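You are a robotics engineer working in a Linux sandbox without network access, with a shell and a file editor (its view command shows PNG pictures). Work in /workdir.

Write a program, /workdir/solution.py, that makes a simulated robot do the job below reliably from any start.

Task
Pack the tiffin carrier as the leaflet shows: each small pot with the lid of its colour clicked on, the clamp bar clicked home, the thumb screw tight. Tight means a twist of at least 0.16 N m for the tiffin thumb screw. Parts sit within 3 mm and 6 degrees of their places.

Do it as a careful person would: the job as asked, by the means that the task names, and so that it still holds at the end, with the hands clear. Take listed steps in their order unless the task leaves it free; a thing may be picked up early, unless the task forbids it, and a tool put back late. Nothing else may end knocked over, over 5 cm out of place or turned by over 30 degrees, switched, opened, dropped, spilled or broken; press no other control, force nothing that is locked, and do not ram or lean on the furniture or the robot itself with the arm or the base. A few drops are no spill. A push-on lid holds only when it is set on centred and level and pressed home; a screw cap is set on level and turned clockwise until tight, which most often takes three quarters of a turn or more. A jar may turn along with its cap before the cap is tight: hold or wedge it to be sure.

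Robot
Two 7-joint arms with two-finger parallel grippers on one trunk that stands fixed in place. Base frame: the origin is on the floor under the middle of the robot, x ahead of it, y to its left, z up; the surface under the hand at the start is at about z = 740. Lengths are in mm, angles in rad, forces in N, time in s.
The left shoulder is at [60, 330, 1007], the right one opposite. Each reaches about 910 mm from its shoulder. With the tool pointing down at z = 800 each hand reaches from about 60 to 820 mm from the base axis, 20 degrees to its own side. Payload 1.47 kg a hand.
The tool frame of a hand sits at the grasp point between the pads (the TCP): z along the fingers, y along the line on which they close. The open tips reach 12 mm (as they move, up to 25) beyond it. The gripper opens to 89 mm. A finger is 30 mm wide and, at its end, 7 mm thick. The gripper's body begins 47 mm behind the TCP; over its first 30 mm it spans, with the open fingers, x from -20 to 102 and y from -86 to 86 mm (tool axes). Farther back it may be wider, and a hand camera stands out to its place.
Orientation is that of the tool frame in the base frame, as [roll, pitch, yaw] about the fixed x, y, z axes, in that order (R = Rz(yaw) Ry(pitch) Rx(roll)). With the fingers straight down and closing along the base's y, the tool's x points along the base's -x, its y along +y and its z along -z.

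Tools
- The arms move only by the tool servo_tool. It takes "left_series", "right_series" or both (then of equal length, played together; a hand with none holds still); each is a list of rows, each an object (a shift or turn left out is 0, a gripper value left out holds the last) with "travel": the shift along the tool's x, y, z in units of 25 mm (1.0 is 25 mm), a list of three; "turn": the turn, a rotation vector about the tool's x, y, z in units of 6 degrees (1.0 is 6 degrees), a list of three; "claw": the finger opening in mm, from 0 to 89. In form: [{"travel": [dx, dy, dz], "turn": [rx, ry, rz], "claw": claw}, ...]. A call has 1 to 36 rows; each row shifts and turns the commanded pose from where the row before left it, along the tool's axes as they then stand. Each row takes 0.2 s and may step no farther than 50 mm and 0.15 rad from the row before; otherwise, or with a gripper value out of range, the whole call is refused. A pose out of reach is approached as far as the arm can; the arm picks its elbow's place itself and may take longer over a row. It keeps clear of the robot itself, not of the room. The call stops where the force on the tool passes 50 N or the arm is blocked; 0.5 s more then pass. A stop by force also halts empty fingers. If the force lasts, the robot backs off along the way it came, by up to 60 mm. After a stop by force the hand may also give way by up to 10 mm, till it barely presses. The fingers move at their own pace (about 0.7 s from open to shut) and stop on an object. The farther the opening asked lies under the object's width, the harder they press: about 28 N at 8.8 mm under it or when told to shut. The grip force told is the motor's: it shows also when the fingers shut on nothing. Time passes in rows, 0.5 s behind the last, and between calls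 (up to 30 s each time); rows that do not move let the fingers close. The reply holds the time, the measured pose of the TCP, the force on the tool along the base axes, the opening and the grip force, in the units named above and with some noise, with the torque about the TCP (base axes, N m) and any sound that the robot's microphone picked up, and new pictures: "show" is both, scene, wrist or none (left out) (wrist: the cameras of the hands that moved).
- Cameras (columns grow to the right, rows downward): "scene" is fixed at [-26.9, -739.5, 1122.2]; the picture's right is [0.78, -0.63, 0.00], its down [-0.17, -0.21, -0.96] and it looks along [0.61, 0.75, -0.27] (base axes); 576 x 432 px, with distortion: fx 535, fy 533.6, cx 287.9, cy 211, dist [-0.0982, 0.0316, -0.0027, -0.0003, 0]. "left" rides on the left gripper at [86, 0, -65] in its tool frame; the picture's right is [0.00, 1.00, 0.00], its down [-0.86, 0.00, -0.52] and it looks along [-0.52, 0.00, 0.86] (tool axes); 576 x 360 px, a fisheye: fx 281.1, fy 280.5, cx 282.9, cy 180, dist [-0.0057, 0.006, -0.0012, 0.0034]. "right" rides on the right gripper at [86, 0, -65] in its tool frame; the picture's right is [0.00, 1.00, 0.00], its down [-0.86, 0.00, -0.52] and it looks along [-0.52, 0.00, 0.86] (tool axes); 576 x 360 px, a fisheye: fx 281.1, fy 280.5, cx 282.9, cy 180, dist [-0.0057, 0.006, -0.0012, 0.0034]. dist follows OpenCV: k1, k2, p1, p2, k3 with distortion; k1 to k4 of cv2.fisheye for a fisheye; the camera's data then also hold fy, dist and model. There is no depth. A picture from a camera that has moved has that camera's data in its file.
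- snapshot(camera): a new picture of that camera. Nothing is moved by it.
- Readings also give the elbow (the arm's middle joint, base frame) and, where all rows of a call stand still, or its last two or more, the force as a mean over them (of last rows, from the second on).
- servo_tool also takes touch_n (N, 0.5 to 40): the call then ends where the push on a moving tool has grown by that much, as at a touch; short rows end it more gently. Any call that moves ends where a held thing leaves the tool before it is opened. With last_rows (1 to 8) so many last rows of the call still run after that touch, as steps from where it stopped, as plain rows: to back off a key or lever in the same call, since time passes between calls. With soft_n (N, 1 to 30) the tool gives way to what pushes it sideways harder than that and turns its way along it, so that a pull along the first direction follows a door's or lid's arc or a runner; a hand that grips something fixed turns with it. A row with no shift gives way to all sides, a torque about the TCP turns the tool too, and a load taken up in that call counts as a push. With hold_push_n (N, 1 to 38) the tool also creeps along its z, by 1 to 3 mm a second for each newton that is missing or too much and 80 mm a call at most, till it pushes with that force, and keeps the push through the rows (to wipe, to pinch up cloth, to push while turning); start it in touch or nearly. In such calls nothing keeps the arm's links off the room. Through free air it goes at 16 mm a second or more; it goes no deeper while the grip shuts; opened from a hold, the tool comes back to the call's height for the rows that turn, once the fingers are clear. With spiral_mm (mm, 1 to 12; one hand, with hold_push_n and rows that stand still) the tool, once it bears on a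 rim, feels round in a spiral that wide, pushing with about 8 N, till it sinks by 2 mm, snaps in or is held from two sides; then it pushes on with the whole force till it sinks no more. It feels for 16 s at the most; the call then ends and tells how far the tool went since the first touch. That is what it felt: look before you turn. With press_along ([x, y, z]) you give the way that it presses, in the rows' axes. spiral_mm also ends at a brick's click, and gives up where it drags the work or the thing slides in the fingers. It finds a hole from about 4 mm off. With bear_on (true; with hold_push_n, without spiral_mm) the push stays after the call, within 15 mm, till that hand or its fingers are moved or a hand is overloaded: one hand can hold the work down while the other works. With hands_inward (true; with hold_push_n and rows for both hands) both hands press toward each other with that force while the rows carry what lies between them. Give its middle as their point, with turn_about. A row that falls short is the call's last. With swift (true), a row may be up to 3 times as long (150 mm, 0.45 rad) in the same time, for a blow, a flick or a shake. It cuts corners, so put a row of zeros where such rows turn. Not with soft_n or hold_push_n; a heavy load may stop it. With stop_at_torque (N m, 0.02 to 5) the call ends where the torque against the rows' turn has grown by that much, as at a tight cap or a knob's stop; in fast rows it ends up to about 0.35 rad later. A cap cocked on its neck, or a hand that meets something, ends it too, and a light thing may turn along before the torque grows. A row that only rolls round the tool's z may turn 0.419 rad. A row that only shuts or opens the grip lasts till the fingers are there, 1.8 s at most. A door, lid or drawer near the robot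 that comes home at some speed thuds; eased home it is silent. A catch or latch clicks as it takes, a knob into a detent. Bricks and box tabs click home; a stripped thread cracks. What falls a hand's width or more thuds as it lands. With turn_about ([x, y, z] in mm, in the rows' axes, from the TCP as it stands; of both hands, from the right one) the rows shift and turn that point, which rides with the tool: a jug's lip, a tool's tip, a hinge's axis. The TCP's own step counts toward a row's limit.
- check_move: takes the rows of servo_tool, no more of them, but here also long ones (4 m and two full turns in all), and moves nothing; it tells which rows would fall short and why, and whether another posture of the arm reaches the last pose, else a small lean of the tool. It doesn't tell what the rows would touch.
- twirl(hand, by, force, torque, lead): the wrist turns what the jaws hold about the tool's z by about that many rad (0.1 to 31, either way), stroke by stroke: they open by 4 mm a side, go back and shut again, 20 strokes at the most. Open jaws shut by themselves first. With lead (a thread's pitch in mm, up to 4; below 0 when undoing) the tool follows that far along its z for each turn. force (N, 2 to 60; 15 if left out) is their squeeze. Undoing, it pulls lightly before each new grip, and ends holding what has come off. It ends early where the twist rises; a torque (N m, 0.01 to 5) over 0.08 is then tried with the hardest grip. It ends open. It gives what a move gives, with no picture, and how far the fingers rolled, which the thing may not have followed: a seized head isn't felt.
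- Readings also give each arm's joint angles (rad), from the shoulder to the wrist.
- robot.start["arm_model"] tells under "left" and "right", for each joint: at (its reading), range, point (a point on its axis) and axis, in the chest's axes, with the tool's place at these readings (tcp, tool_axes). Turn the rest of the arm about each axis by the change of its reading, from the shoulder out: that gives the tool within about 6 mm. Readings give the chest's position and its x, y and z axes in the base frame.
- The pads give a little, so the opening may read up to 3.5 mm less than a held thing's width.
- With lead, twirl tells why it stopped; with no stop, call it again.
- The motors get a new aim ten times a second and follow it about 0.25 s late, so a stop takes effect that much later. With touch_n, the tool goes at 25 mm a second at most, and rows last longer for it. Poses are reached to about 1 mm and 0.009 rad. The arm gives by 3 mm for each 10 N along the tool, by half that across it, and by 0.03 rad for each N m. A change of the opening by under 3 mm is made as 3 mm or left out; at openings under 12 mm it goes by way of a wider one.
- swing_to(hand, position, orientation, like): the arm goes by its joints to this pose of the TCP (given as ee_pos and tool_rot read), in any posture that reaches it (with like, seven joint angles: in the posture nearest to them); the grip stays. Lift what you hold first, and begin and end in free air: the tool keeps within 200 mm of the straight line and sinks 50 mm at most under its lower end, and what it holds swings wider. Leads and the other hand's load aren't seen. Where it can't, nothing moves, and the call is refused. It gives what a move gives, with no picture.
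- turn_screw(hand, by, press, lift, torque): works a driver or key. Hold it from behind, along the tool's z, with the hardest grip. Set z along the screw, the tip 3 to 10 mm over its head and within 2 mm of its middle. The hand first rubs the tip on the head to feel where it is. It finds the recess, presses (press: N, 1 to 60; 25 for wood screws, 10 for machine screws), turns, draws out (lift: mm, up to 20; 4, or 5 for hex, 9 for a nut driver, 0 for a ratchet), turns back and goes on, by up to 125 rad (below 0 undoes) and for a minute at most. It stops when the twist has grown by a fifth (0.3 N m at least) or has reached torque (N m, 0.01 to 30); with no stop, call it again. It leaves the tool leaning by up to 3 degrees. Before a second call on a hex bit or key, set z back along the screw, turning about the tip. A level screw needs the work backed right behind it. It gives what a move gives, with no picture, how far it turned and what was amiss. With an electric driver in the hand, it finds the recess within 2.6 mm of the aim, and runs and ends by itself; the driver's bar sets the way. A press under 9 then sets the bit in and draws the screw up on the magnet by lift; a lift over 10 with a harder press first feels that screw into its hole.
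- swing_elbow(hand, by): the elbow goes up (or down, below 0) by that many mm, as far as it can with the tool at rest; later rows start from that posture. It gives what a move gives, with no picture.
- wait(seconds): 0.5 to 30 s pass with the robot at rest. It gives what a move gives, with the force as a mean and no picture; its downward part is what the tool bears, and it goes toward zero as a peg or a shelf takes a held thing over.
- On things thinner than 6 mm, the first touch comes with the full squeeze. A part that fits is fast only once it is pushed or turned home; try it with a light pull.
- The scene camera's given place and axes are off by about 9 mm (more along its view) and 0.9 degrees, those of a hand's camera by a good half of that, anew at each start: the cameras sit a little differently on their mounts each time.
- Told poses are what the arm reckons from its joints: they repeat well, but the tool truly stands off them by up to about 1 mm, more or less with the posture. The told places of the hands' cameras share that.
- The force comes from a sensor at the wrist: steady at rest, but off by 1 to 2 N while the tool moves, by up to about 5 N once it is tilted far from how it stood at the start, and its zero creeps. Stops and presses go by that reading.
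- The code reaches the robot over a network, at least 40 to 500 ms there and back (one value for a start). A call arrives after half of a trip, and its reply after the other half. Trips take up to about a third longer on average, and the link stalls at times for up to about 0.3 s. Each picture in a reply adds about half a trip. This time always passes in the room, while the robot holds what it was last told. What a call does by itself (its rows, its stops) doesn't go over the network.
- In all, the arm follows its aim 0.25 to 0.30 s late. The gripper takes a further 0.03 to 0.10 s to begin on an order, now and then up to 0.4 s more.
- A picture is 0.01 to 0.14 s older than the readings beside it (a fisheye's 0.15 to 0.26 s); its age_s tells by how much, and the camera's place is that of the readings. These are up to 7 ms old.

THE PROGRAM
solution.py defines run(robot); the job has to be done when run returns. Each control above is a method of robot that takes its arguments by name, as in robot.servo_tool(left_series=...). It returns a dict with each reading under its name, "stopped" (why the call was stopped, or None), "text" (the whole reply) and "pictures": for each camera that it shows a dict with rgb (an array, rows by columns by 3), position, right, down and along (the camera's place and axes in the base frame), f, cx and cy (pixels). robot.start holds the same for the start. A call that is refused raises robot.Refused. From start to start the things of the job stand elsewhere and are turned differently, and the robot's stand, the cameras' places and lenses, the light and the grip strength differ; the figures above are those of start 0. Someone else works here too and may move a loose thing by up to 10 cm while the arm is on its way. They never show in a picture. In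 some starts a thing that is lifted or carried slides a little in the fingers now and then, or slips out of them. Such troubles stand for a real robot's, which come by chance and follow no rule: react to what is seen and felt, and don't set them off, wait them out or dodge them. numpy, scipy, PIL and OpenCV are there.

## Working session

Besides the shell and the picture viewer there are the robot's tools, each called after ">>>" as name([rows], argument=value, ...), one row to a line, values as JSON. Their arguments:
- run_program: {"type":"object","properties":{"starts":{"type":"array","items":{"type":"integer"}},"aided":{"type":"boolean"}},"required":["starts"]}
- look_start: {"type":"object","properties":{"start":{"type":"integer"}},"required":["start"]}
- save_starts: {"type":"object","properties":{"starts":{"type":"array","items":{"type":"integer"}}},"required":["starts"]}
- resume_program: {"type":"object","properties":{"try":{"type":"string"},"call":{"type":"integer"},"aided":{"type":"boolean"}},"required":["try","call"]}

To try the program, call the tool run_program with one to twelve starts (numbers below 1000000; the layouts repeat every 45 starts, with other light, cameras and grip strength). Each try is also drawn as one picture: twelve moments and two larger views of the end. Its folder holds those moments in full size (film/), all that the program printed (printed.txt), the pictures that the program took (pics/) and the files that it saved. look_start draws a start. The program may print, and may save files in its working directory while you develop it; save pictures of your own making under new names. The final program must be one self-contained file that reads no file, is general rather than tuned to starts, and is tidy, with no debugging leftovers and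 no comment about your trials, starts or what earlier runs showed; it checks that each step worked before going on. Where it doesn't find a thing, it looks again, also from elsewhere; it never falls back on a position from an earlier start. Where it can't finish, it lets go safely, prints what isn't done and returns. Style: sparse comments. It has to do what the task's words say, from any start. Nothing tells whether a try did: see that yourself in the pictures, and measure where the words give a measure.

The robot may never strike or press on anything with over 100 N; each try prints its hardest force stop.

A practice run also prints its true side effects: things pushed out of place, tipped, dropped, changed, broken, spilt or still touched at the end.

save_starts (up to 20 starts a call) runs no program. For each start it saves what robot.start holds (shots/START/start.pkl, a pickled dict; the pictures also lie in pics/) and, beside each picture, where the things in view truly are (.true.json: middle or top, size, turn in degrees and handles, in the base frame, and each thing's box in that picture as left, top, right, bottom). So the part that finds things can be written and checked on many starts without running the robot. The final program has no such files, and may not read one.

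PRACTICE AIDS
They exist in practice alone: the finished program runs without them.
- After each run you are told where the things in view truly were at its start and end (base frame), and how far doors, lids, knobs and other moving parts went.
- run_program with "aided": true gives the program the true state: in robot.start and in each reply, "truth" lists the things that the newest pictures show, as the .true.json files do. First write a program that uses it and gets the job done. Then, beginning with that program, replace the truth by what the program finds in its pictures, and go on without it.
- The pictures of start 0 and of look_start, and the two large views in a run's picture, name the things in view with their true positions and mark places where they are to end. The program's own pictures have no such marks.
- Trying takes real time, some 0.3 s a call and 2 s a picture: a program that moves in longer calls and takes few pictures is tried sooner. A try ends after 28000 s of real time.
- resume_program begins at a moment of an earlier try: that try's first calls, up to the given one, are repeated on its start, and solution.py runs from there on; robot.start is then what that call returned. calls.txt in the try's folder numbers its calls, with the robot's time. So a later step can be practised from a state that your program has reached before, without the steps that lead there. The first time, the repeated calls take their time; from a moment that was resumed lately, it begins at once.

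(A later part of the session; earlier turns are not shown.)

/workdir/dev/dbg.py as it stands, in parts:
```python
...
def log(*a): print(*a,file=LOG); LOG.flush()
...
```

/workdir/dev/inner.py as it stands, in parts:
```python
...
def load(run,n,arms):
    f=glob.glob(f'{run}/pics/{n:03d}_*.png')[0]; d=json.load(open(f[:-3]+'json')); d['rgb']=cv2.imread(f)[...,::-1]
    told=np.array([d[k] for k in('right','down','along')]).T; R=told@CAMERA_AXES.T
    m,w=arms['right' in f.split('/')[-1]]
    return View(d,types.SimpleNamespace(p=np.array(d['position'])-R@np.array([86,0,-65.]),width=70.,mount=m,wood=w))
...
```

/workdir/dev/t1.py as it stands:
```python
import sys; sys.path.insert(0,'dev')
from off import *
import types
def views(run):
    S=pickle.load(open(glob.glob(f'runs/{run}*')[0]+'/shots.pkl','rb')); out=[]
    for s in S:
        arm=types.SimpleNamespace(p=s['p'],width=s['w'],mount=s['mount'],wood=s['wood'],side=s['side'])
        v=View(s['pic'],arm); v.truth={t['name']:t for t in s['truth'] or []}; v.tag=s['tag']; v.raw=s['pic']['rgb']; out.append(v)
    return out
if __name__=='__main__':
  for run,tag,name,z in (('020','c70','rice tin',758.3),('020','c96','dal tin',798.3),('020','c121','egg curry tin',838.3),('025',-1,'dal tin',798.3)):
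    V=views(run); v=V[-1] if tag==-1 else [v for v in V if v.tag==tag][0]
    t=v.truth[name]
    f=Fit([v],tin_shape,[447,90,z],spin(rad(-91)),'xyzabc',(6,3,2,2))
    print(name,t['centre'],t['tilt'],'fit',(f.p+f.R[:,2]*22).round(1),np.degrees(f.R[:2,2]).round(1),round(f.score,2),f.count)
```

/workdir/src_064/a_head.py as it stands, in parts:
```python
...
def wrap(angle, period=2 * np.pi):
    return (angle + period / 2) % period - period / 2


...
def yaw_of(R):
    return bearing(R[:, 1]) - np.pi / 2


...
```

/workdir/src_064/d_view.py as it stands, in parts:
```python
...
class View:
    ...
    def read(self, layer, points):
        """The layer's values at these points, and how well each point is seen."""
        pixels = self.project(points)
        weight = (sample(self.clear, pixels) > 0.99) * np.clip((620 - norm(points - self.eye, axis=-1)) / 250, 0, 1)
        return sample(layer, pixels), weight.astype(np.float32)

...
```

```bash
cd /workdir; python3 dev/sum.py 066; awk '/^STEP 8/,0' runs/066_start41/log.txt | grep -v "^      fit\|  shot" | cut -c1-230 | head -64
```

```text
066_start41 grip 0 snap  | 2:blocked@87 2:aside@90 2:blocked@95 2:TROUBLE@102 2:blocked@118 2:aside@121 2:blocked@125 2:TROUBLE@132 2:aside@145 2:blocked@151 2:TROUBLE@158 2:blocked@174 2:blocked@180 2:holderr@183[0.6 2.2 3.5] 2:aside@183 2:blocked@188 2:TROUBLE@195 2:blocked@212 2:aside@215 2:blocked@221 2:TROUBLE@228 4:blocked@296 8:TROUBLE@326 8:off@329 8:TROUBLE@339 8:off@342 8:TROUBLE@352 8:off@355 8:TROUBLE@366 8:off@369 8:TROUBLE@380 8:off@383 8:TROUBLE@393 8:off@396 8:TROUBLE@406 8:off@409 8:TROUBLE@420
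066_start83 grip 0 snap 10:18 11:12 17:16 | 5:aside@172 6:aside@194 6:gone@204(pickl) 6:aside@228 7:gone@241(chutn) 7:aside@263 8:gone@276(pickl) 8:gone@276(pickl) 8:gone@278(pickl) 8:aside@298 8:gone@310(pickl) 11:aside@414 14:near[1.4 0.8 0.] 17:aside@575 18:gone@624(thumb) 18:gone@628(thumb) 18:aside@638
066_start87 grip 0 snap 10:18 11:25 17:26 | 5:aside@172 6:aside@207 7:gone@220(pickl) 7:gone@220(clamp) 7:aside@243 8:aside@264 9:gone@295(chutn) 9:gone@297(pickl) 9:gone@301(chutn) 9:aside@324 10:aside@378 13:off@485 13:aside@491 17:aside@597 17:blocked@623 18:gone@655(thumb) 18:aside@667
066_start88 grip 0 snap 10:12 11:14 17:18 | 4:blocked@139 5:aside@176 6:aside@213 7:gone@226(pickl) 7:aside@246 8:gone@259(chutn) 8:aside@269 9:aside@323 10:aside@379 13:near[1.3 1.3 0.] 17:aside@588
STEP 8 the pickle pot in its compartment
  c311 l servo n3  p [ 409.2   -9.5 1074.6] yaw 180 lean 1 F [ 0.   0.1 -0.3] T0.01 w 70.3 0.0 q7 0.8 E106,288,1298  
  c312 l swing n0 {'position': [310, 390, 1090], 'orientation': [3.141592653589793, 0, 0], 'like': [-0.2, -0.5, 0.0, 2.15, 0.0, 1.5, 0.0]} p [ 310.7  389.2 1090.8] yaw -180 lean 0 F [0. 0. 0.] T0.00 w 70.3 0.1 q7 -0.2 E-97,298,125
     grasp pickle pot [ 331.1 -212.9  791.1] yaw -170 lean 0 True 34.0 room 22.9
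  c313 r servo n5  p [ 330.5 -212.6 1009.7] yaw -170 lean 0 F [-0.1  0.2  0. ] T0.00 w 46.5 0.1 q7 0.0 E-84,-312,1267  
  c314 r servo n1 {'show': 'wrist'} p [ 330.6 -213.1 1009.9] yaw -170 lean 0 F [-0.2  0.3 -0.3] T0.00 w 46.5 0.0 q7 0.0 E-85,-312,1267  
    take pickle pot [ 325.  -214.8  752. ] err [-0.  -0.8  0. ] dyaw 0.0 tilt 0/0 sc 0.50 n 123
     grasp pickle pot [ 330.9 -213.7  791.1] yaw -170 lean 0 True 34.0 room 22.9
  c315 r servo n3  p [ 330.1 -213.5  886.3] yaw -170 lean 0 F [-0.1  0.4 -0.3] T0.01 w 46.5 0.2 q7 0.0 E-50,-311,1283  
  c316 r servo n1 {'show': 'wrist'} p [ 330.5 -213.6  885.8] yaw -170 lean 0 F [-0.3  0.2 -0.1] T0.01 w 46.5 0.0 q7 0.0 E-50,-311,1283  
    take pickle pot [ 324.7 -214.2  752. ] err [-0.3 -0.2  0. ] dyaw 0.0 tilt 0/0 sc 0.71 n 246
     grasp pickle pot [ 330.6 -213.2  791.1] yaw -170 lean 0 True 34.0 room 22.9
  c317 r servo n2  p [ 330.7 -213.4  828.9] yaw -170 lean 0 F [-0.5  0.  -0.5] T0.02 w 46.5 0.0 q7 0.0 E-4,-308,1297  
  c318 r servo n1 {'show': 'wrist'} p [ 330.4 -213.6  829. ] yaw -170 lean 0 F [-0.3  0.1 -0.2] T0.01 w 46.5 0.0 q7 0.0 E-6,-308,1296  
    take pickle pot [ 324.8 -214.2  752. ] err [-0.2 -0.2  0. ] dyaw 0.0 tilt 0/0 sc 0.79 n 246
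     grasp pickle pot [ 330.7 -213.2  791.1] yaw -170 lean 0 True 34.0 room 22.9
  c319 r servo n3 {'touch_n': 8} p [ 330.2 -213.5  815.5] yaw -170 lean 0 F [-0.1  0.2 -0.3] T0.00 w 46.5 0.0 q7 0.1 E9,-307,1299  
  c320 r servo n9 {'touch_n': 5} p [ 330.9 -213.1  790.5] yaw -170 lean 0 F [-0.3  0.2 -0.5] T0.01 w 46.5 0.1 q7 0.1 E38,-305,1302  
  c321 r servo n1  p [ 330.9 -213.2  790.6] yaw -170 lean 0 F [-0.2 -0.1 -0.2] T0.01 w 33.6 17.9 q7 0.1 E38,-305,1302  
  c322 r servo n5  p [ 330.4 -213.6  845.8] yaw -170 lean 0 F [ 0.   0.  -0.3] T0.00 w 33.6 18.4 q7 0.0 E-23,-306,1292  
    lifted pickle pot by [-0.5 -0.5 55.2] inward [0. 0.]
  c323 r servo n7  p [ 329.4 -214.1 1027.9] yaw -170 lean 0 F [-0.2  0.  -0.6] T0.01 w 33.6 18.3 q7 0.0 E-85,-313,1266  
  c324 r servo n8  p [ 421.8  -11.  1027.9] yaw -179 lean 0 F [-0.4  0.1 -0.5] T0.00 w 33.2 18.9 q7 0.7 E103,-294,1300  
  c325 r servo n1 {'show': 'wrist'} p [ 421.9  -11.6 1027.9] yaw -179 lean 0 F [-0.3  0.1 -0.6] T0.00 w 33.2 18.9 q7 0.7 E103,-294,1300  
    hold pickle pot [-6.7  0.3 42.8] ax [0.8 0.1] [415.3 -12.  985.1] err [-0.6 -1.   0.1] dyaw 0.0 tilt 1/0
    carrier True divided tin [448.3 -11.  878.3] err [-0.7  0.   0.8] dyaw -0.0 tilt 0/0
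  c326 r servo n19 {'touch_n': 3.5} p [421.6 -11.2 997. ] yaw -180 lean 1 F [-0.2  0.2 -0.2] T0.00 w 28.7 0.0 q7 0.7 E106,-295,1299 stopped in row 11 (right hand): the held thing left the tool; the commanded pose is now th 
  !! TROUBLE 326 stopped in row 11 (right hand): the held thing left the tool; the commanded pose is now the measured
  c327 r servo n2  p [ 421.1  -11.2 1010. ] yaw -180 lean 1 F [-0.3  0.  -0.4] T0.02 w 28.7 0.1 q7 0.7 E103,-295,1299  
STEP 8 the pickle pot in its compartment
  c328 r servo n1  p [409.3  -9.3 995.1] yaw -180 lean 0 F [-0.1  0.2 -0.4] T0.01 w 69.6 0.1 q7 0.7 E99,-293,1300  
  c329 r servo n1 {'show': 'wrist'} p [409.3  -9.4 995.1] yaw -180 lean 0 F [-0.2  0.2 -0.6] T0.01 w 69.6 0.0 q7 0.7 E99,-293,1300  
    carrier True divided tin [448.2 -10.6 878.3] err [-0.8  0.4  0.8] dyaw 0.0 tilt 0/0
    take pickle pot [412.7  -0.9 883.3] err [-0.3 -0.9  0.3] dyaw 0.0 tilt 0/0 sc 0.61 n 84
    compartment False [-2.5  9.7  0. ] [412.7  -0.9 883.3] err [-0.3 -0.9  0.3] dyaw 0.0 tilt 0/0
  c330 r servo n1  p [ 409.5   -9.7 1010.5] yaw -180 lean 0 F [-0.3  0.1 -0.4] T0.01 w 69.6 0.1 q7 0.7 E95,-294,1300  
  c331 r servo n1  p [ 421.   -11.4 1009.5] yaw -180 lean 1 F [-0.4  0.1 -0.4] T0.01 w 38.5 0.2 q7 0.7 E103,-295,1300  
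  c332 r servo n3 {'touch_n': 8} p [ 422.1  -11.4 1021.3] yaw -180 lean 1 F [-0.3  0.3 -0.4] T0.01 w 38.8 0.1 q7 0.7 E102,-294,1300  
  c333 r servo n9 {'touch_n': 5} p [422.1 -11.4 996.5] yaw -180 lean 1 F [-0.3  0.3 -0.4] T0.00 w 38.5 0.0 q7 0.7 E106,-295,1299  
  c334 r servo n1  p [422.1 -11.4 996.5] yaw -180 lean 1 F [-0.3  0.2 -0.5] T0.01 w 28.3 0.1 q7 0.7 E106,-295,1299  
  c335 r servo n1  p [422.1 -11.4 996.5] yaw -180 lean 1 F [-0.3  0.1 -0.4] T0.00 w 38.5 0.2 q7 0.7 E106,-295,1299  
  c336 r servo n1  p [ 421.8  -11.6 1009.6] yaw -180 lean 1 F [-0.2  0.  -0.5] T0.00 w 38.8 0.1 q7 0.7 E103,-295,1299  
  c337 r servo n1  p [ 418.8   -0.5 1010.3] yaw -180 lean 1 F [-0.4  0.1 -0.4] T0.00 w 38.8 0.1 q7 0.8 E109,-294,1298  
  c338 r servo n12 {'touch_n': 8} p [419.   -0.6 949.9] yaw -180 lean 1 F [-0.2  0.1 -0.1] T0.02 w 38.5 0.0 q7 0.8 E125,-291,1294  
  c339 r servo n8 {'touch_n': 5} p [419.3   0.1 947.2] yaw -180 lean 1 F [-0.7  0.2  0.7] T0.01 w 38.8 0.1 q7 0.8 E126,-292,1295 stopped in row 4 (right hand): the force on the tool changed by as much as was asked; the  
  !! TROUBLE 339 the pickle pot could not be gripped again
  c340 r servo n6  p [ 418.6   -0.6 1009.8] yaw -180 lean 1 F [-0.2  0.1 -0.2] T0.00 w 38.5 0.0 q7 0.8 E107,-293,1298  
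STEP 8 the pickle pot in its compartment
  c341 r servo n1  p [408.8 -10.3 994.7] yaw 180 lean 0 F [-0.3  0.1 -0.3] T0.01 w 69.6 0.1 q7 0.7 E94,-295,1300  
  c342 r servo n1 {'show': 'wrist'} p [408.8 -10.3 994.7] yaw 180 lean 0 F [-0.3  0.2 -0.4] T0.00 w 69.6 0.0 q7 0.7 E94,-295,1300  
    carrier True divided tin [448.6 -10.5 878.3] err [-0.4 -0.5  0.8] dyaw -0.0 tilt 0/0
    take pickle pot [413.2  -0.8 883.3] err [ 0.2 -0.8  0.3] dyaw 0.0 tilt 0/0 sc 0.65 n 84
    compartment False [-2.4  9.7  0. ] [413.2  -0.8 883.3] err [ 0.2 -0.8  0.3] dyaw 0.0 tilt 0/0
  c343 r servo n1  p [ 408.3  -10.7 1010.3] yaw 180 lean 0 F [-0.2 -0.1 -0.1] T0.01 w 69.6 0.1 q7 0.7 E92,-295,1301  
  c344 r servo n1  p [ 421.5  -11.  1009.4] yaw -180 lean 1 F [-0.3  0.  -0.3] T0.00 w 38.8 0.0 q7 0.7 E102,-294,1299  
  c345 r servo n3 {'touch_n': 8} p [ 421.1  -11.1 1021.2] yaw -180 lean 1 F [-0.3  0.  -0.4] T0.01 w 38.8 0.1 q7 0.7 E101,-294,1300  
  c346 r servo n9 {'touch_n': 5} p [421.7 -11.3 996.5] yaw -180 lean 1 F [-0.4  0.1 -0.3] T0.01 w 38.8 0.0 q7 0.7 E106,-294,1299  
  c347 r servo n1  p [421.7 -11.3 996.5] yaw -180 lean 1 F [-0.4  0.  -0.3] T0.01 w 28.7 0.0 q7 0.7 E106,-294,1299  
  c348 r servo n1  p [421.7 -11.3 996.4] yaw -180 lean 1 F [-0.4  0.  -0.3] T0.02 w 38.8 0.0 q7 0.7 E106,-294,1299  
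  c349 r servo n1  p [ 421.4  -11.3 1009.6] yaw -180 lean 1 F [-0.4  0.  -0.4] T0.01 w 38.8 0.0 q7 0.7 E103,-295,1299  
  c350 r servo n1  p [ 419.2   -0.6 1010.1] yaw -180 lean 1 F [-0.2  0.   0. ] T0.01 w 38.8 0.1 q7 0.8 E108,-292,1297  
  c351 r servo n12 {'touch_n': 8} p [418.9  -0.7 950.1] yaw -180 lean 1 F [-0.5  0.1 -0.1] T0.02 w 38.8 0.1 q7 0.8 E124,-292,1295  
  c352 r servo n8 {'touch_n': 5} p [418.6  -0.6 947.3] yaw -180 lean 1 F [-0.2 -0.4  1.6] T0.01 w 38.8 0.1 q7 0.8 E125,-292,1295 stopped in row 4 (right hand): the force on the tool changed by as much as was asked; the  
  !! TROUBLE 352 the pickle pot could not be gripped again
```

```bash
cd /workdir && awk '/^STEP 1/,/^DONE 2/' runs/066_start41/log.txt | grep -v "  shot\|grasp " | cut -c1-200 | awk '/^  c/{ if ($0 ~ /stopped|touch_n/) print; next} {print}' | head -120
```

```text
STEP 1 the rice tin in the frame
    take rice tin [509.7 140.  752. ] err [-0.3  0.   0.5] dyaw 0.3 tilt 0/0 sc 0.99 n 192
    take rice tin [509.6 139.7 752. ] err [-0.4 -0.3  0.5] dyaw 0.3 tilt 0/0 sc 0.97 n 359
    take rice tin [509.7 139.7 752. ] err [-0.3 -0.3  0.5] dyaw 0.5 tilt 0/0 sc 0.97 n 325
  c54 l servo n3 {'touch_n': 8} p [513.8 196.  829.4] yaw 175 lean 0 F [-0.1  0.   0. ] T0.01 w 19.6 0.2 q7 0.5 E187,362,1274  
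  c55 l servo n8 {'touch_n': 5} p [514.4 195.6 806.1] yaw 176 lean 0 F [-0.3 -0.1  0.1] T0.01 w 19.6 0.0 q7 0.5 E203,366,1265  
    lifted rice tin by [-43.5   0.7  54.8] inward [-43.5   0. ]
      fit zab 8 sc 0.78 n 119 dp [0.2 0.4 1.4] dr [-0.6  0.3 -0. ]
      fit zab 22 sc 0.77 n 119 dp [0.2 0.4 1.3] dr [-0.6  0.3 -0. ]
      fit zabc 5 sc 0.89 n 118 dp [0.  0.  0.8] dr [-0.1  0.4 -0.3]
    hold rice tin [ 0.1 56.3 54.8] ax [-0.5 -0.1] [450.4 -10.7 987.4] err [-0.6  0.5 -0.1] dyaw 0.2 tilt 0/1
    carrier True frame [449.7 -10.3 752. ] err [-0.3 -0.3  0. ] dyaw -0.1 tilt 0/0
  c61 l servo n8 {'touch_n': 4.5} p [ 505.9  -11.7 1018.9] yaw 90 lean 0 F [-0.1 -0.4 -3. ] T0.01 w 5.6 27.4 q7 -0.6 E229,311,1251  
  c62 l servo n12 {'touch_n': 3.5} p [ 506.4  -11.3 1006.9] yaw 90 lean 1 F [-0.3 -0.4 -2.8] T0.00 w 5.6 27.9 q7 -0.6 E229,313,1251  
  c63 l servo n36 {'touch_n': 4.5} p [506.5  -9.9 899.2] yaw 90 lean 0 F [ 0.   0.1 -2.9] T0.01 w 5.6 27.6 q7 -0.6 E254,319,1233  
  c64 l servo n26 {'touch_n': 4.5} p [506.4  -9.5 821.4] yaw 90 lean 1 F [ 0.1 -0.1 -2.9] T0.01 w 5.6 27.3 q7 -0.5 E280,314,1207  
  c65 l servo n22 {'touch_n': 3} p [506.3 -11.4 812.7] yaw 90 lean 1 F [-0.1  0.5 -1.9] T0.00 w 5.6 27.0 q7 -0.5 E283,312,1203 stopped in row 15 (left hand): the force on the tool changed by as much a
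    lower True want [449.7 -10.3 758.3] got [450.  -10.6 757.9]
    take frame [449.  -10.2 752. ] err [-1.  -0.2  0. ] dyaw -0.9 tilt 0/0 sc 0.63 n 954
    take rice tin [450.1 -11.1 758.3] err [ 0.1 -0.1  0.8] dyaw 0.4 tilt 0/0 sc 0.80 n 384
    nested True (array([449. , -10.6, 756.2]), array([ 1.3, -0.5]), np.float32(0.84)) [450.1 -11.1 758.3] err [ 0.1 -0.1  0.8] dyaw 0.4 tilt 0/0
DONE 1 call 71 68s [450.1 -11.1 758.3] err [ 0.1 -0.1  0.8] dyaw 0.4 tilt 0/0
STEP 2 the dal tin in the frame
    take dal tin [484.4 339.9 752. ] err [-0.6 -0.1  0.5] dyaw -0.2 tilt 0/0 sc 1.00 n 192
    take dal tin [484.7 339.8 752. ] err [-0.3 -0.2  0.5] dyaw -0.0 tilt 0/0 sc 0.99 n 355
    take dal tin [485.1 339.8 752. ] err [ 0.1 -0.2  0.5] dyaw 0.2 tilt 0/0 sc 0.93 n 307
  c78 l servo n3 {'touch_n': 8} p [428.9 340.1 823.4] yaw -90 lean 0 F [-0.1 -0.1  0.1] T0.02 w 19.9 0.1 q7 1.4 E91,302,1302  
  c79 l servo n8 {'touch_n': 5} p [428.7 339.7 799.5] yaw -90 lean 0 F [-0.2  0.  -0.2] T0.01 w 19.9 0.0 q7 1.5 E110,327,1300  
    lifted dal tin by [-19.7 -18.8  54.9] inward [-18.9 -18.6]
      fit zab 8 sc 0.61 n 115 dp [ 0.8 -2.3  2.5] dr [ 4.3  1.4 -0. ]
      fit zab 22 sc 0.44 n 116 dp [-0.3  0.3  6.9] dr [-0.6 -0.5 -0. ]
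      fit zabc 5 sc 0.30 n 115 dp [-0.  -0.   0.4] dr [ 2.8 -1.2 -0.5]
    hold dal tin [ 0.8 53.9 50.1] ax [-1.4  4.4] [452.3 -12.  985.6] err [0.6 0.5 4. ] dyaw 3.9 tilt 4/1
    carrier True rice tin [450.1 -11.1 758.3] err [ 0.1 -0.1  0.8] dyaw 0.4 tilt 0/0
  c85 l servo n9 {'touch_n': 4.5} p [ 506.4  -12.4 1010.1] yaw 89 lean 5 F [ 0.  -0.4 -2.6] T0.01 w 5.2 26.9 q7 -0.7 E236,295,1243  
  c86 l servo n13 {'touch_n': 3.5} p [507.4 -11.9 997.6] yaw 89 lean 5 F [-0.2  0.  -2.4] T0.01 w 5.2 27.0 q7 -0.7 E239,296,1242  
  c87 l servo n36 {'touch_n': 4.5} p [507.1 -11.8 983.9] yaw 89 lean 4 F [ 0.   0.1 -2.4] T0.00 w 5.2 26.9 q7 -0.7 E239,298,1242 stopped in row 7 (left hand): the force on the tool changed by as much 
    lower False want [449.5 -10.7 798.3] got [449.6 -10.8 938. ]
      fit zab 8 sc 0.63 n 115 dp [ 1.   0.2 -0.3] dr [-0.3  2.1 -0. ]
      fit zab 22 sc 0.64 n 115 dp [ 1.   0.2 -0.3] dr [-0.3  2.1  0. ]
      fit zabc 5 sc 0.45 n 115 dp [ 0.   0.  -0.4] dr [-0.5 -0.6  1.9]
    hold dal tin [ 1.8 54.  49.8] ax [-3.5  4. ] [449.4 -12.2 990.2] err [0.6 1.6 3.7] dyaw 4.3 tilt 2/4
  !! set_aside
  c93 l servo n21 {'touch_n': 4.5} p [521.9 171.3 807.4] yaw 60 lean 5 F [ 0.1  0.  -2.6] T0.01 w 5.2 27.1 q7 -1.3 E229,369,1248  
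  c94 l servo n24 {'touch_n': 3} p [522.2 171.3 805.1] yaw 60 lean 5 F [-0.1  0.  -2.3] T0.01 w 5.2 27.2 q7 -1.3 E230,369,1246 stopped in row 7 (left hand): the force on the tool changed by as much as
  c95 l servo n21 {'touch_n': 5} p [522.6 170.6 805.1] yaw 60 lean 5 F [-0.1 -0.1 -2.2] T0.01 w 5.2 27.0 q7 -1.3 E232,367,1246 stopped in row 5 (left hand): the force on the tool changed by as much as
    lower False want [472.2 199.1 752. ] got [473.4 200.2 759.2]
    carrier True rice tin [450.  -11.3 758.3] err [-1.  -0.3  0.8] dyaw 0.4 tilt 0/0
    take frame [448.7 -10.7 752. ] err [-1.3 -0.7  0. ] dyaw -1.2 tilt 0/0 sc 0.74 n 800
  !! TROUBLE 102 the dal tin does not go into its place
STEP 2 the dal tin in the frame
    take dal tin [472.7 198.6 752. ] err [-0.3 -0.4  0.5] dyaw 0.2 tilt 0/0 sc 1.00 n 192
    take dal tin [472.7 198.6 752. ] err [-0.3 -0.4  0.5] dyaw 0.6 tilt 0/0 sc 0.99 n 356
    take dal tin [473.  198.5 752. ] err [-0.  -0.5  0.5] dyaw 1.1 tilt 0/0 sc 0.95 n 306
  c109 l servo n3 {'touch_n': 8} p [425.6 228.9 823.8] yaw -123 lean 0 F [-0.1  0.1 -0.1] T0.01 w 19.6 0.0 q7 1.2 E93,301,1301  
  c110 l servo n9 {'touch_n': 5} p [425.5 229.4 799.2] yaw -123 lean 0 F [-0.1 -0.1  0.1] T0.00 w 19.6 0.0 q7 1.3 E120,324,1298  
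    lifted dal tin by [-7.   1.8 54.8] inward [-6.8  0. ]
      fit zab 8 sc 0.62 n 114 dp [ 0.6 -2.3  0.2] dr [ 4.3  1.2 -0. ]
      fit zab 22 sc 0.44 n 115 dp [-0.1  0.4  4.4] dr [-0.7 -0.3 -0. ]
      fit zabc 5 sc 0.81 n 115 dp [ 0.  -0.   3.6] dr [ 0.7 -1.   3.6]
    hold dal tin [ 0.6 53.9 47.4] ax [-1.2  4.3] [452.4 -12.2 989.1] err [0.7 0.4 3.5] dyaw 4.0 tilt 5/1
    carrier True rice tin [450.  -11.3 758.3] err [-1.  -0.3  0.8] dyaw 0.4 tilt 0/0
  c116 l servo n10 {'touch_n': 4.5} p [ 507.1  -13.  1006.9] yaw 89 lean 5 F [-0.5 -0.4 -2.4] T0.01 w 4.9 27.0 q7 -0.7 E238,296,1242  
  c117 l servo n12 {'touch_n': 3.5} p [507.8 -12.6 994.9] yaw 89 lean 5 F [-0.3  0.  -2.3] T0.01 w 4.9 26.8 q7 -0.7 E239,297,1241  
  c118 l servo n36 {'touch_n': 4.5} p [507.1 -12.6 983.8] yaw 89 lean 5 F [-0.4  0.1 -1.8] T0.01 w 4.9 27.4 q7 -0.7 E240,298,1241 stopped in row 7 (left hand): the force on the tool changed by as much
    lower False want [449.4 -11.  798.3] got [449.7 -11.3 940.7]
      fit zab 8 sc 0.49 n 115 dp [ 1.2 -0.8 -0.2] dr [ 1.7  2.7 -0. ]
      fit zab 22 sc 0.49 n 115 dp [ 1.2 -0.8 -0.2] dr [ 1.7  2.7 -0.1]
      fit zabc 5 sc 0.66 n 114 dp [-0.  -0.   2.3] dr [-1.   1.5  3.4]
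    hold dal tin [ 1.9 53.2 47.1] ax [-3.9  6. ] [450.6 -12.  988.6] err [0.9 1.1 5. ] dyaw 6.6 tilt 3/4
  !! set_aside
  c125 l servo n20 {'touch_n': 4.5} p [521.3 169.  804.5] yaw 60 lean 7 F [-0.2 -0.2 -2.3] T0.01 w 4.9 27.0 q7 -1.3 E238,368,1242 stopped in row 20 (left hand): the force on the tool changed by as muc
    lower False want [472.2 199.1 752. ] got [471.9 199.  763.2]
    carrier True rice tin [450.1 -11.3 758.3] err [ 0.1 -0.3  0.8] dyaw 0.4 tilt 0/0
    take frame [448.9 -10.6 752. ] err [-1.1 -0.6  0. ] dyaw -1.1 tilt 0/0 sc 0.76 n 800
  !! TROUBLE 132 the dal tin does not go into its place
STEP 2 the dal tin in the frame
    take dal tin [471.4 198.2 752. ] err [-0.6 -0.8  0.5] dyaw 0.5 tilt 0/0 sc 1.00 n 192
    take dal tin [471.4 198.1 752. ] err [-0.6 -0.9  0.5] dyaw 0.9 tilt 0/0 sc 0.98 n 357
    take dal tin [471.7 198.1 752. ] err [-0.3 -0.9  0.5] dyaw 1.3 tilt 0/0 sc 0.96 n 308
  c139 l servo n3 {'touch_n': 8} p [426.9 232.  823.8] yaw -127 lean 0 F [ 0.  -0.1  0. ] T0.00 w 19.6 0.0 q7 1.1 E95,304,1301  
  c140 l servo n9 {'touch_n': 5} p [426.7 232.2 799. ] yaw -127 lean 0 F [ 0.  -0.2  0. ] T0.01 w 19.6 0.0 q7 1.2 E121,325,1298  
    lifted dal tin by [-5.9  0.6 54.2] inward [-5.5  0. ]
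      fit zab 8 sc 0.63 n 115 dp [ 0.6 -2.5 -0. ] dr [ 4.7  1.2 -0. ]
      fit zab 22 sc 0.63 n 115 dp [ 0.6 -2.4 -0. ] dr [ 4.7  1.2 -0. ]
      fit zabc 5 sc 0.89 n 115 dp [-0.  -0.   3.8] dr [ 0.3 -1.2  4.3]
    hold dal tin [ 0.7 53.5 47.3] ax [-1.3  5. ] [452.1 -12.3 988.5] err [0.1 1.2 3.9] dyaw 4.2 tilt 5/1
  !! set_aside
  c149 l servo n21 {'touch_n': 4.5} p [520.6 169.5 803.5] yaw 60 lean 5 F [-0.2 -0.2 -2.5] T0.01 w 5.2 26.9 q7 -1.4 E233,369,1246  
  c150 l servo n24 {'touch_n': 3} p [520.9 169.8 802.9] yaw 60 lean 5 F [ 0.  -0.2 -2.3] T0.01 w 5.2 26.9 q7 -1.4 E234,368,1244 stopped in row 5 (left hand): the force on the tool changed by as much a
  c151 l servo n23 {'touch_n': 5} p [521.1 169.8 802.7] yaw 60 lean 5 F [-0.2 -0.1 -2.4] T0.01 w 5.2 27.8 q7 -1.4 E234,368,1245 stopped in row 5 (left hand): the force on the tool changed by as much a
    lower False want [472.2 199.1 752. ] got [471.6 199.  760.3]
    carrier True rice tin [450.  -11.1 758.3] err [-1.  -0.1  0.8] dyaw 0.4 tilt 0/0
    take frame [448.7 -11.4 752. ] err [-1.3 -1.4  0. ] dyaw -1.6 tilt 0/0 sc 0.78 n 800
  !! TROUBLE 158 the dal tin does not go into its place
STEP 2 the dal tin in the frame
    take dal tin [470.6 198.1 752. ] err [-0.4  0.1  0.5] dyaw 0.7 tilt 0/0 sc 1.00 n 192
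    take dal tin [470.8 197.9 752. ] err [-0.2 -0.1  0.5] dyaw 1.1 tilt 0/0 sc 0.97 n 356
    take dal tin [471.  197.9 752. ] err [-0.  -0.1  0.5] dyaw 1.4 tilt 0/0 sc 0.95 n 306
  c165 l servo n3 {'touch_n': 8} p [424.7 228.3 823.5] yaw -124 lean 0 F [-0.3  0.   0.1] T0.01 w 20.3 0.1 q7 1.2 E92,301,1301  
  c166 l servo n8 {'touch_n': 5} p [424.1 228.8 799.7] yaw -124 lean 0 F [ 0.   0.  -0.2] T0.01 w 20.3 0.1 q7 1.3 E118,322,1299  
    lifted dal tin by [-6.1  0.1 54.8] inward [-4.8  0. ]
      fit zab 8 sc 0.63 n 113 dp [ 0.7 -2.2 -0.2] dr [ 4.1  1.3 -0. ]
      fit zab 22 sc 0.47 n 114 dp [-0.2  0.3  3.8] dr [-0.6 -0.3 -0. ]
      fit zabc 5 sc 0.89 n 115 dp [0.  0.  3.2] dr [ 0.5 -0.8  3.6]
    hold dal tin [ 0.8 53.9 47.6] ax [-1.4  4.2] [452.5 -12.6 989.2] err [-0.2  0.9  3.6] dyaw 3.3 tilt 4/1
    carrier True rice tin [450.  -11.1 758.3] err [-1.  -0.1  0.8] dyaw 0.4 tilt 0/0
  c172 l servo n10 {'touch_n': 4.5} p [ 507.1  -13.5 1007.9] yaw 88 lean 5 F [-0.2 -0.2 -2.2] T0.01 w 5.6 27.0 q7 -0.7 E238,293,1242  
  c173 l servo n13 {'touch_n': 3.5} p [506.7 -13.1 995.8] yaw 88 lean 5 F [ 0.   0.3 -2.2] T0.02 w 5.6 27.4 q7 -0.7 E239,296,1242  
  c174 l servo n36 {'touch_n': 4.5} p [507.4 -13.5 981.7] yaw 88 lean 4 F [-0.4  0.7 -2.4] T-0.05 w 5.2 27.8 q7 -0.7 E240,297,1241 stopped in row 7 (left hand): the force on the tool changed by as muc
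    lower False want [449.3 -11.3 798.3] got [450.1 -11.4 938.2]
      fit zab 8 sc 0.65 n 113 dp [ 0.8  0.3 -0. ] dr [-0.6  1.8 -0. ]
      fit zab 22 sc 0.64 n 114 dp [ 0.8  0.3 -0. ] dr [-0.6  1.8 -0. ]
      fit zabc 5 sc 0.64 n 114 dp [0.  0.  0.1] dr [-0.9  1.4  0.7]
    hold dal tin [ 0.8 53.9 47.7] ax [-2.9  3.3] [449.6 -11.3 990.2] err [0.9 1.3 3.7] dyaw 2.8 tilt 2/4
    carrier True rice tin [450.  -10.8 758.3] err [0.  0.2 0.8] dyaw 0.4 tilt 0/0
  c178 l servo n9 {'touch_n': 4.5} p [ 505.8  -13.3 1008.9] yaw 89 lean 4 F [ 0.  -0.1 -2.3] T0.01 w 5.6 27.1 q7 -0.7 E232,291,1246  
  c179 l servo n13 {'touch_n': 3.5} p [506.2 -13.6 997.2] yaw 89 lean 4 F [-0.3  0.7 -2.2] T-0.03 w 5.6 26.9 q7 -0.7 E234,292,1245  
  c180 l servo n36 {'touch_n': 4.5} p [506.6 -13.5 982.4] yaw 89 lean 5 F [ 0.   1.  -1.4] T-0.04 w 5.2 27.4 q7 -0.7 E238,292,1242 stopped in row 7 (left hand): the force on the tool changed by as muc
    lower False want [449.4 -11.1 798.3] got [449.8 -11.  938.3]
```

```bash
cd /workdir && cat > dev/yw.py <<'E'
import glob,re,sys
import numpy as np
for run in sorted(r for a in sys.argv[1:] for r in glob.glob('runs/'+a+'*')):
    try: L=open(run+'/log.txt').read().split('\n')
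    except: continue
    out=[]; fresh=False
    for i,l in enumerate(L):
        if l.startswith('    lifted') and ' tin ' in l: fresh=True
        m=re.match(r'    hold (.* tin) \[(.*?)\] ax \[(.*?)\].* err \[(.*?)\] dyaw (\S+) tilt (\d+)/(\d+)',l)
        if m:
            if abs(float(m[5]))>1.7 or abs(int(m[6])-int(m[7]))>2: out.append(f'{m[1][:3]}{"*" if fresh else ""} dyaw {m[5]} tilt {m[6]}/{m[7]}')
            fresh=False
    if out: print(run[5:],' | '.join(out)[:330])
E
python3 dev/yw.py 05 06; grep -h "    hold .* tin" runs/0[56]*/log.txt | wc -l
```

```text
050_start98 ric dyaw -15.4 tilt 3/4 | ric dyaw -16.3 tilt 0/7 | ric dyaw -17.2 tilt 6/8
052_start105 dal dyaw 1.8 tilt 1/1
052_start95 egg dyaw 4.1 tilt 3/1
052_start96 egg dyaw 3.4 tilt 1/1
052_start98 div dyaw 3.5 tilt 2/0
053_start104 div dyaw 3.3 tilt 1/0
053_start108 ric dyaw -1.8 tilt 3/2
053_start109 div dyaw -2.2 tilt 0/3 | div dyaw 0.1 tilt 0/3
053_start111 div dyaw 1.9 tilt 1/0 | div dyaw 2.5 tilt 0/0 | div dyaw 3.2 tilt 0/1 | div dyaw 2.4 tilt 0/0 | div dyaw 3.0 tilt 0/1 | div dyaw 3.1 tilt 0/0
053_start113 div dyaw 3.8 tilt 2/1
054_start110 dal* dyaw -1.1 tilt 3/0
054_start114 egg* dyaw -2.3 tilt 2/1 | div* dyaw -2.2 tilt 1/0
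054_start138 ric* dyaw 1.9 tilt 2/0 | ric dyaw 2.0 tilt 1/3 | ric dyaw 2.2 tilt 0/3
054_start149 div* dyaw 2.9 tilt 0/0 | div dyaw 3.3 tilt 0/0 | div dyaw 3.3 tilt 0/1 | div dyaw 3.1 tilt 0/1
059_start28 div* dyaw 2.5 tilt 1/0 | div dyaw 2.1 tilt 0/1 | div dyaw 2.2 tilt 1/1
060_start118 div* dyaw 2.2 tilt 1/0 | div dyaw 1.9 tilt 0/1
060_start141 dal* dyaw -2.2 tilt 2/0
062_start34 egg* dyaw 2.0 tilt 2/1
063_start78 dal* dyaw 2.3 tilt 1/0
063_start81 egg* dyaw 2.4 tilt 1/1
066_start41 dal* dyaw 3.9 tilt 4/1 | dal dyaw 4.3 tilt 2/4 | dal* dyaw 4.0 tilt 5/1 | dal dyaw 6.6 tilt 3/4 | dal* dyaw 4.2 tilt 5/1 | dal* dyaw 3.3 tilt 4/1 | dal dyaw 2.8 tilt 2/4 | dal dyaw 4.0 tilt 1/3 | dal dyaw 4.7 tilt 3/2
307
```

```bash
cd /workdir && cat > dev/yw2.py <<'E'
from t1 import *
from PIL import Image
run=sys.argv[1]; name=sys.argv[2]; a,b=map(int,sys.argv[3].split('-'))
S=pickle.load(open(glob.glob(f'runs/{run}*')[0]+'/shots.pkl','rb'))
for k,s in enumerate(S):
    if a<=int(s['tag'][1:])<=b:
        t={t['name']:t for t in s['truth']}.get(name)
        if t: print(k,s['tag'],'w',s['w'],'in tool',s['R'].T@(np.array(t['centre'])-s['p']),'yaw rel %.1f'%wrap(t['yaw']-np.degrees(yaw_of(s['R'])),180),'tilt',t['tilt'])
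E
python3 dev/yw2.py 066_start41 'dal tin' 72-260; python3 dev/yw2.py 066_start41 'rice tin' 49-62; grep "grasp dal" runs/066_start41/log.txt | awk 'NR%4==0'
```

```text
24 c73 w 19.9 in tool [  0.04  55.46 234.4 ] yaw rel 0.3 tilt 0
25 c75 w 19.9 in tool [  1.02  56.82 121.23] yaw rel 0.2 tilt 0
26 c77 w 19.9 in tool [ 0.21 56.46 64.03] yaw rel 0.2 tilt 0
27 c84 w 5.2 in tool [ 0.71 56.15 31.69] yaw rel -4.1 tilt 1
28 c90 w 5.2 in tool [ 2.16 55.92 31.04] yaw rel -4.3 tilt 4
29 c100 w 70.0 in tool [-128.83 -124.6   236.59] yaw rel -63.6 tilt 0
30 c102 w 70.0 in tool [  64.67 -208.77  236.46] yaw rel 56.1 tilt 0
31 c104 w 19.6 in tool [ -1.03  56.25 236.28] yaw rel -4.1 tilt 0
32 c106 w 19.6 in tool [  0.42  56.   120.99] yaw rel -0.2 tilt 0
33 c108 w 19.6 in tool [ 0.37 55.56 64.09] yaw rel -0.2 tilt 0
34 c115 w 5.2 in tool [ 0.51 56.31 28.47] yaw rel -4.2 tilt 1
35 c121 w 4.9 in tool [ 1.56 56.   29.86] yaw rel -6.6 tilt 4
36 c130 w 70.0 in tool [-129.18 -125.63  236.1 ] yaw rel -68.1 tilt 0
37 c132 w 70.0 in tool [  63.52 -209.2   236.93] yaw rel 51.9 tilt 0
38 c134 w 19.6 in tool [ -0.75  55.92 236.12] yaw rel -7.8 tilt 0
39 c136 w 19.6 in tool [  1.7   56.15 121.5 ] yaw rel -0.5 tilt 0
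40 c138 w 19.6 in tool [ 1.31 56.56 63.39] yaw rel -0.8 tilt 0
41 c145 w 5.2 in tool [ 1.38 55.57 28.73] yaw rel -4.2 tilt 1
42 c156 w 69.6 in tool [-129.44 -123.54  235.14] yaw rel -65.3 tilt 0
43 c158 w 69.6 in tool [  62.4  -208.67  235.07] yaw rel 55.0 tilt 0
44 c160 w 20.3 in tool [ -1.58  55.28 235.59] yaw rel -5.1 tilt 0
45 c162 w 20.3 in tool [  0.01  56.58 120.49] yaw rel -0.8 tilt 0
46 c164 w 20.3 in tool [-0.38 56.04 63.79] yaw rel -0.8 tilt 0
47 c171 w 5.6 in tool [ 1.21 55.34 28.81] yaw rel -3.3 tilt 1
48 c177 w 5.6 in tool [ 1.07 55.83 28.97] yaw rel -3.3 tilt 4
49 c183 w 5.6 in tool [ 1.88 55.82 28.18] yaw rel -3.8 tilt 3
50 c193 w 69.6 in tool [-127.96 -125.1   236.18] yaw rel -64.2 tilt 0
51 c195 w 69.6 in tool [  64.14 -209.46  235.27] yaw rel 56.0 tilt 0
52 c197 w 20.3 in tool [ -2.43  55.43 235.08] yaw rel -3.9 tilt 0
53 c199 w 20.3 in tool [  1.74  56.16 120.48] yaw rel -0.2 tilt 0
54 c201 w 20.3 in tool [ 0.81 56.11 63.31] yaw rel -0.7 tilt 0
55 c209 w 5.6 in tool [ 0.21 56.36 28.09] yaw rel -1.8 tilt 1
56 c215 w 5.2 in tool [ 1.89 56.34 29.19] yaw rel -4.8 tilt 2
57 c226 w 70.0 in tool [-129.55 -124.93  237.08] yaw rel -64.7 tilt 0
58 c228 w 70.0 in tool [  63.54 -210.35  235.53] yaw rel 55.3 tilt 0
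59 c230 w 20.3 in tool [ -0.84  55.32 235.71] yaw rel -4.6 tilt 0
60 c232 w 20.3 in tool [ -0.19  56.2  120.02] yaw rel -0.5 tilt 0
61 c234 w 20.3 in tool [-0.35 56.17 63.72] yaw rel -0.5 tilt 0
62 c243 w 5.6 in tool [ 0.21 55.59 25.82] yaw rel -1.2 tilt 1
63 c252 w 70.0 in tool [ 41.33  -0.04 189.4 ] yaw rel -31.1 tilt 0
64 c254 w 70.0 in tool [ 40.9    2.28 189.49] yaw rel 89.1 tilt 0
65 c256 w 20.3 in tool [251.04 258.81 190.11] yaw rel -71.4 tilt 0
66 c258 w 20.3 in tool [250.14 260.38  76.54] yaw rel -71.5 tilt 0
67 c260 w 20.3 in tool [250.6  259.93  19.54] yaw rel -71.5 tilt 0
18 c49 w 19.6 in tool [  1.35  55.17 235.79] yaw rel -0.1 tilt 0
19 c51 w 19.6 in tool [  0.87  56.02 126.81] yaw rel -0.3 tilt 0
20 c53 w 19.6 in tool [ 1.14 56.71 69.01] yaw rel -0.3 tilt 0
21 c60 w 5.6 in tool [ 0.37 55.62 32.3 ] yaw rel -0.1 tilt 1
     grasp dal tin [428.9 339.6 799.6] yaw -90 lean 0 True 5.7 room 15.2
     grasp dal tin [425.8 229.1 799.6] yaw -123 lean 0 True 5.7 room 29.5
     grasp dal tin [426.6 231.7 799.6] yaw -127 lean 0 True 5.7 room 29.5
     grasp dal tin [424.2 229.  799.6] yaw -124 lean 0 True 5.7 room 29.5
     grasp dal tin [424.7 227.6 799.6] yaw -123 lean 0 True 5.7 room 29.5
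     grasp dal tin [426.4 230.3 799.6] yaw -124 lean 0 True 5.7 room 29.5
```

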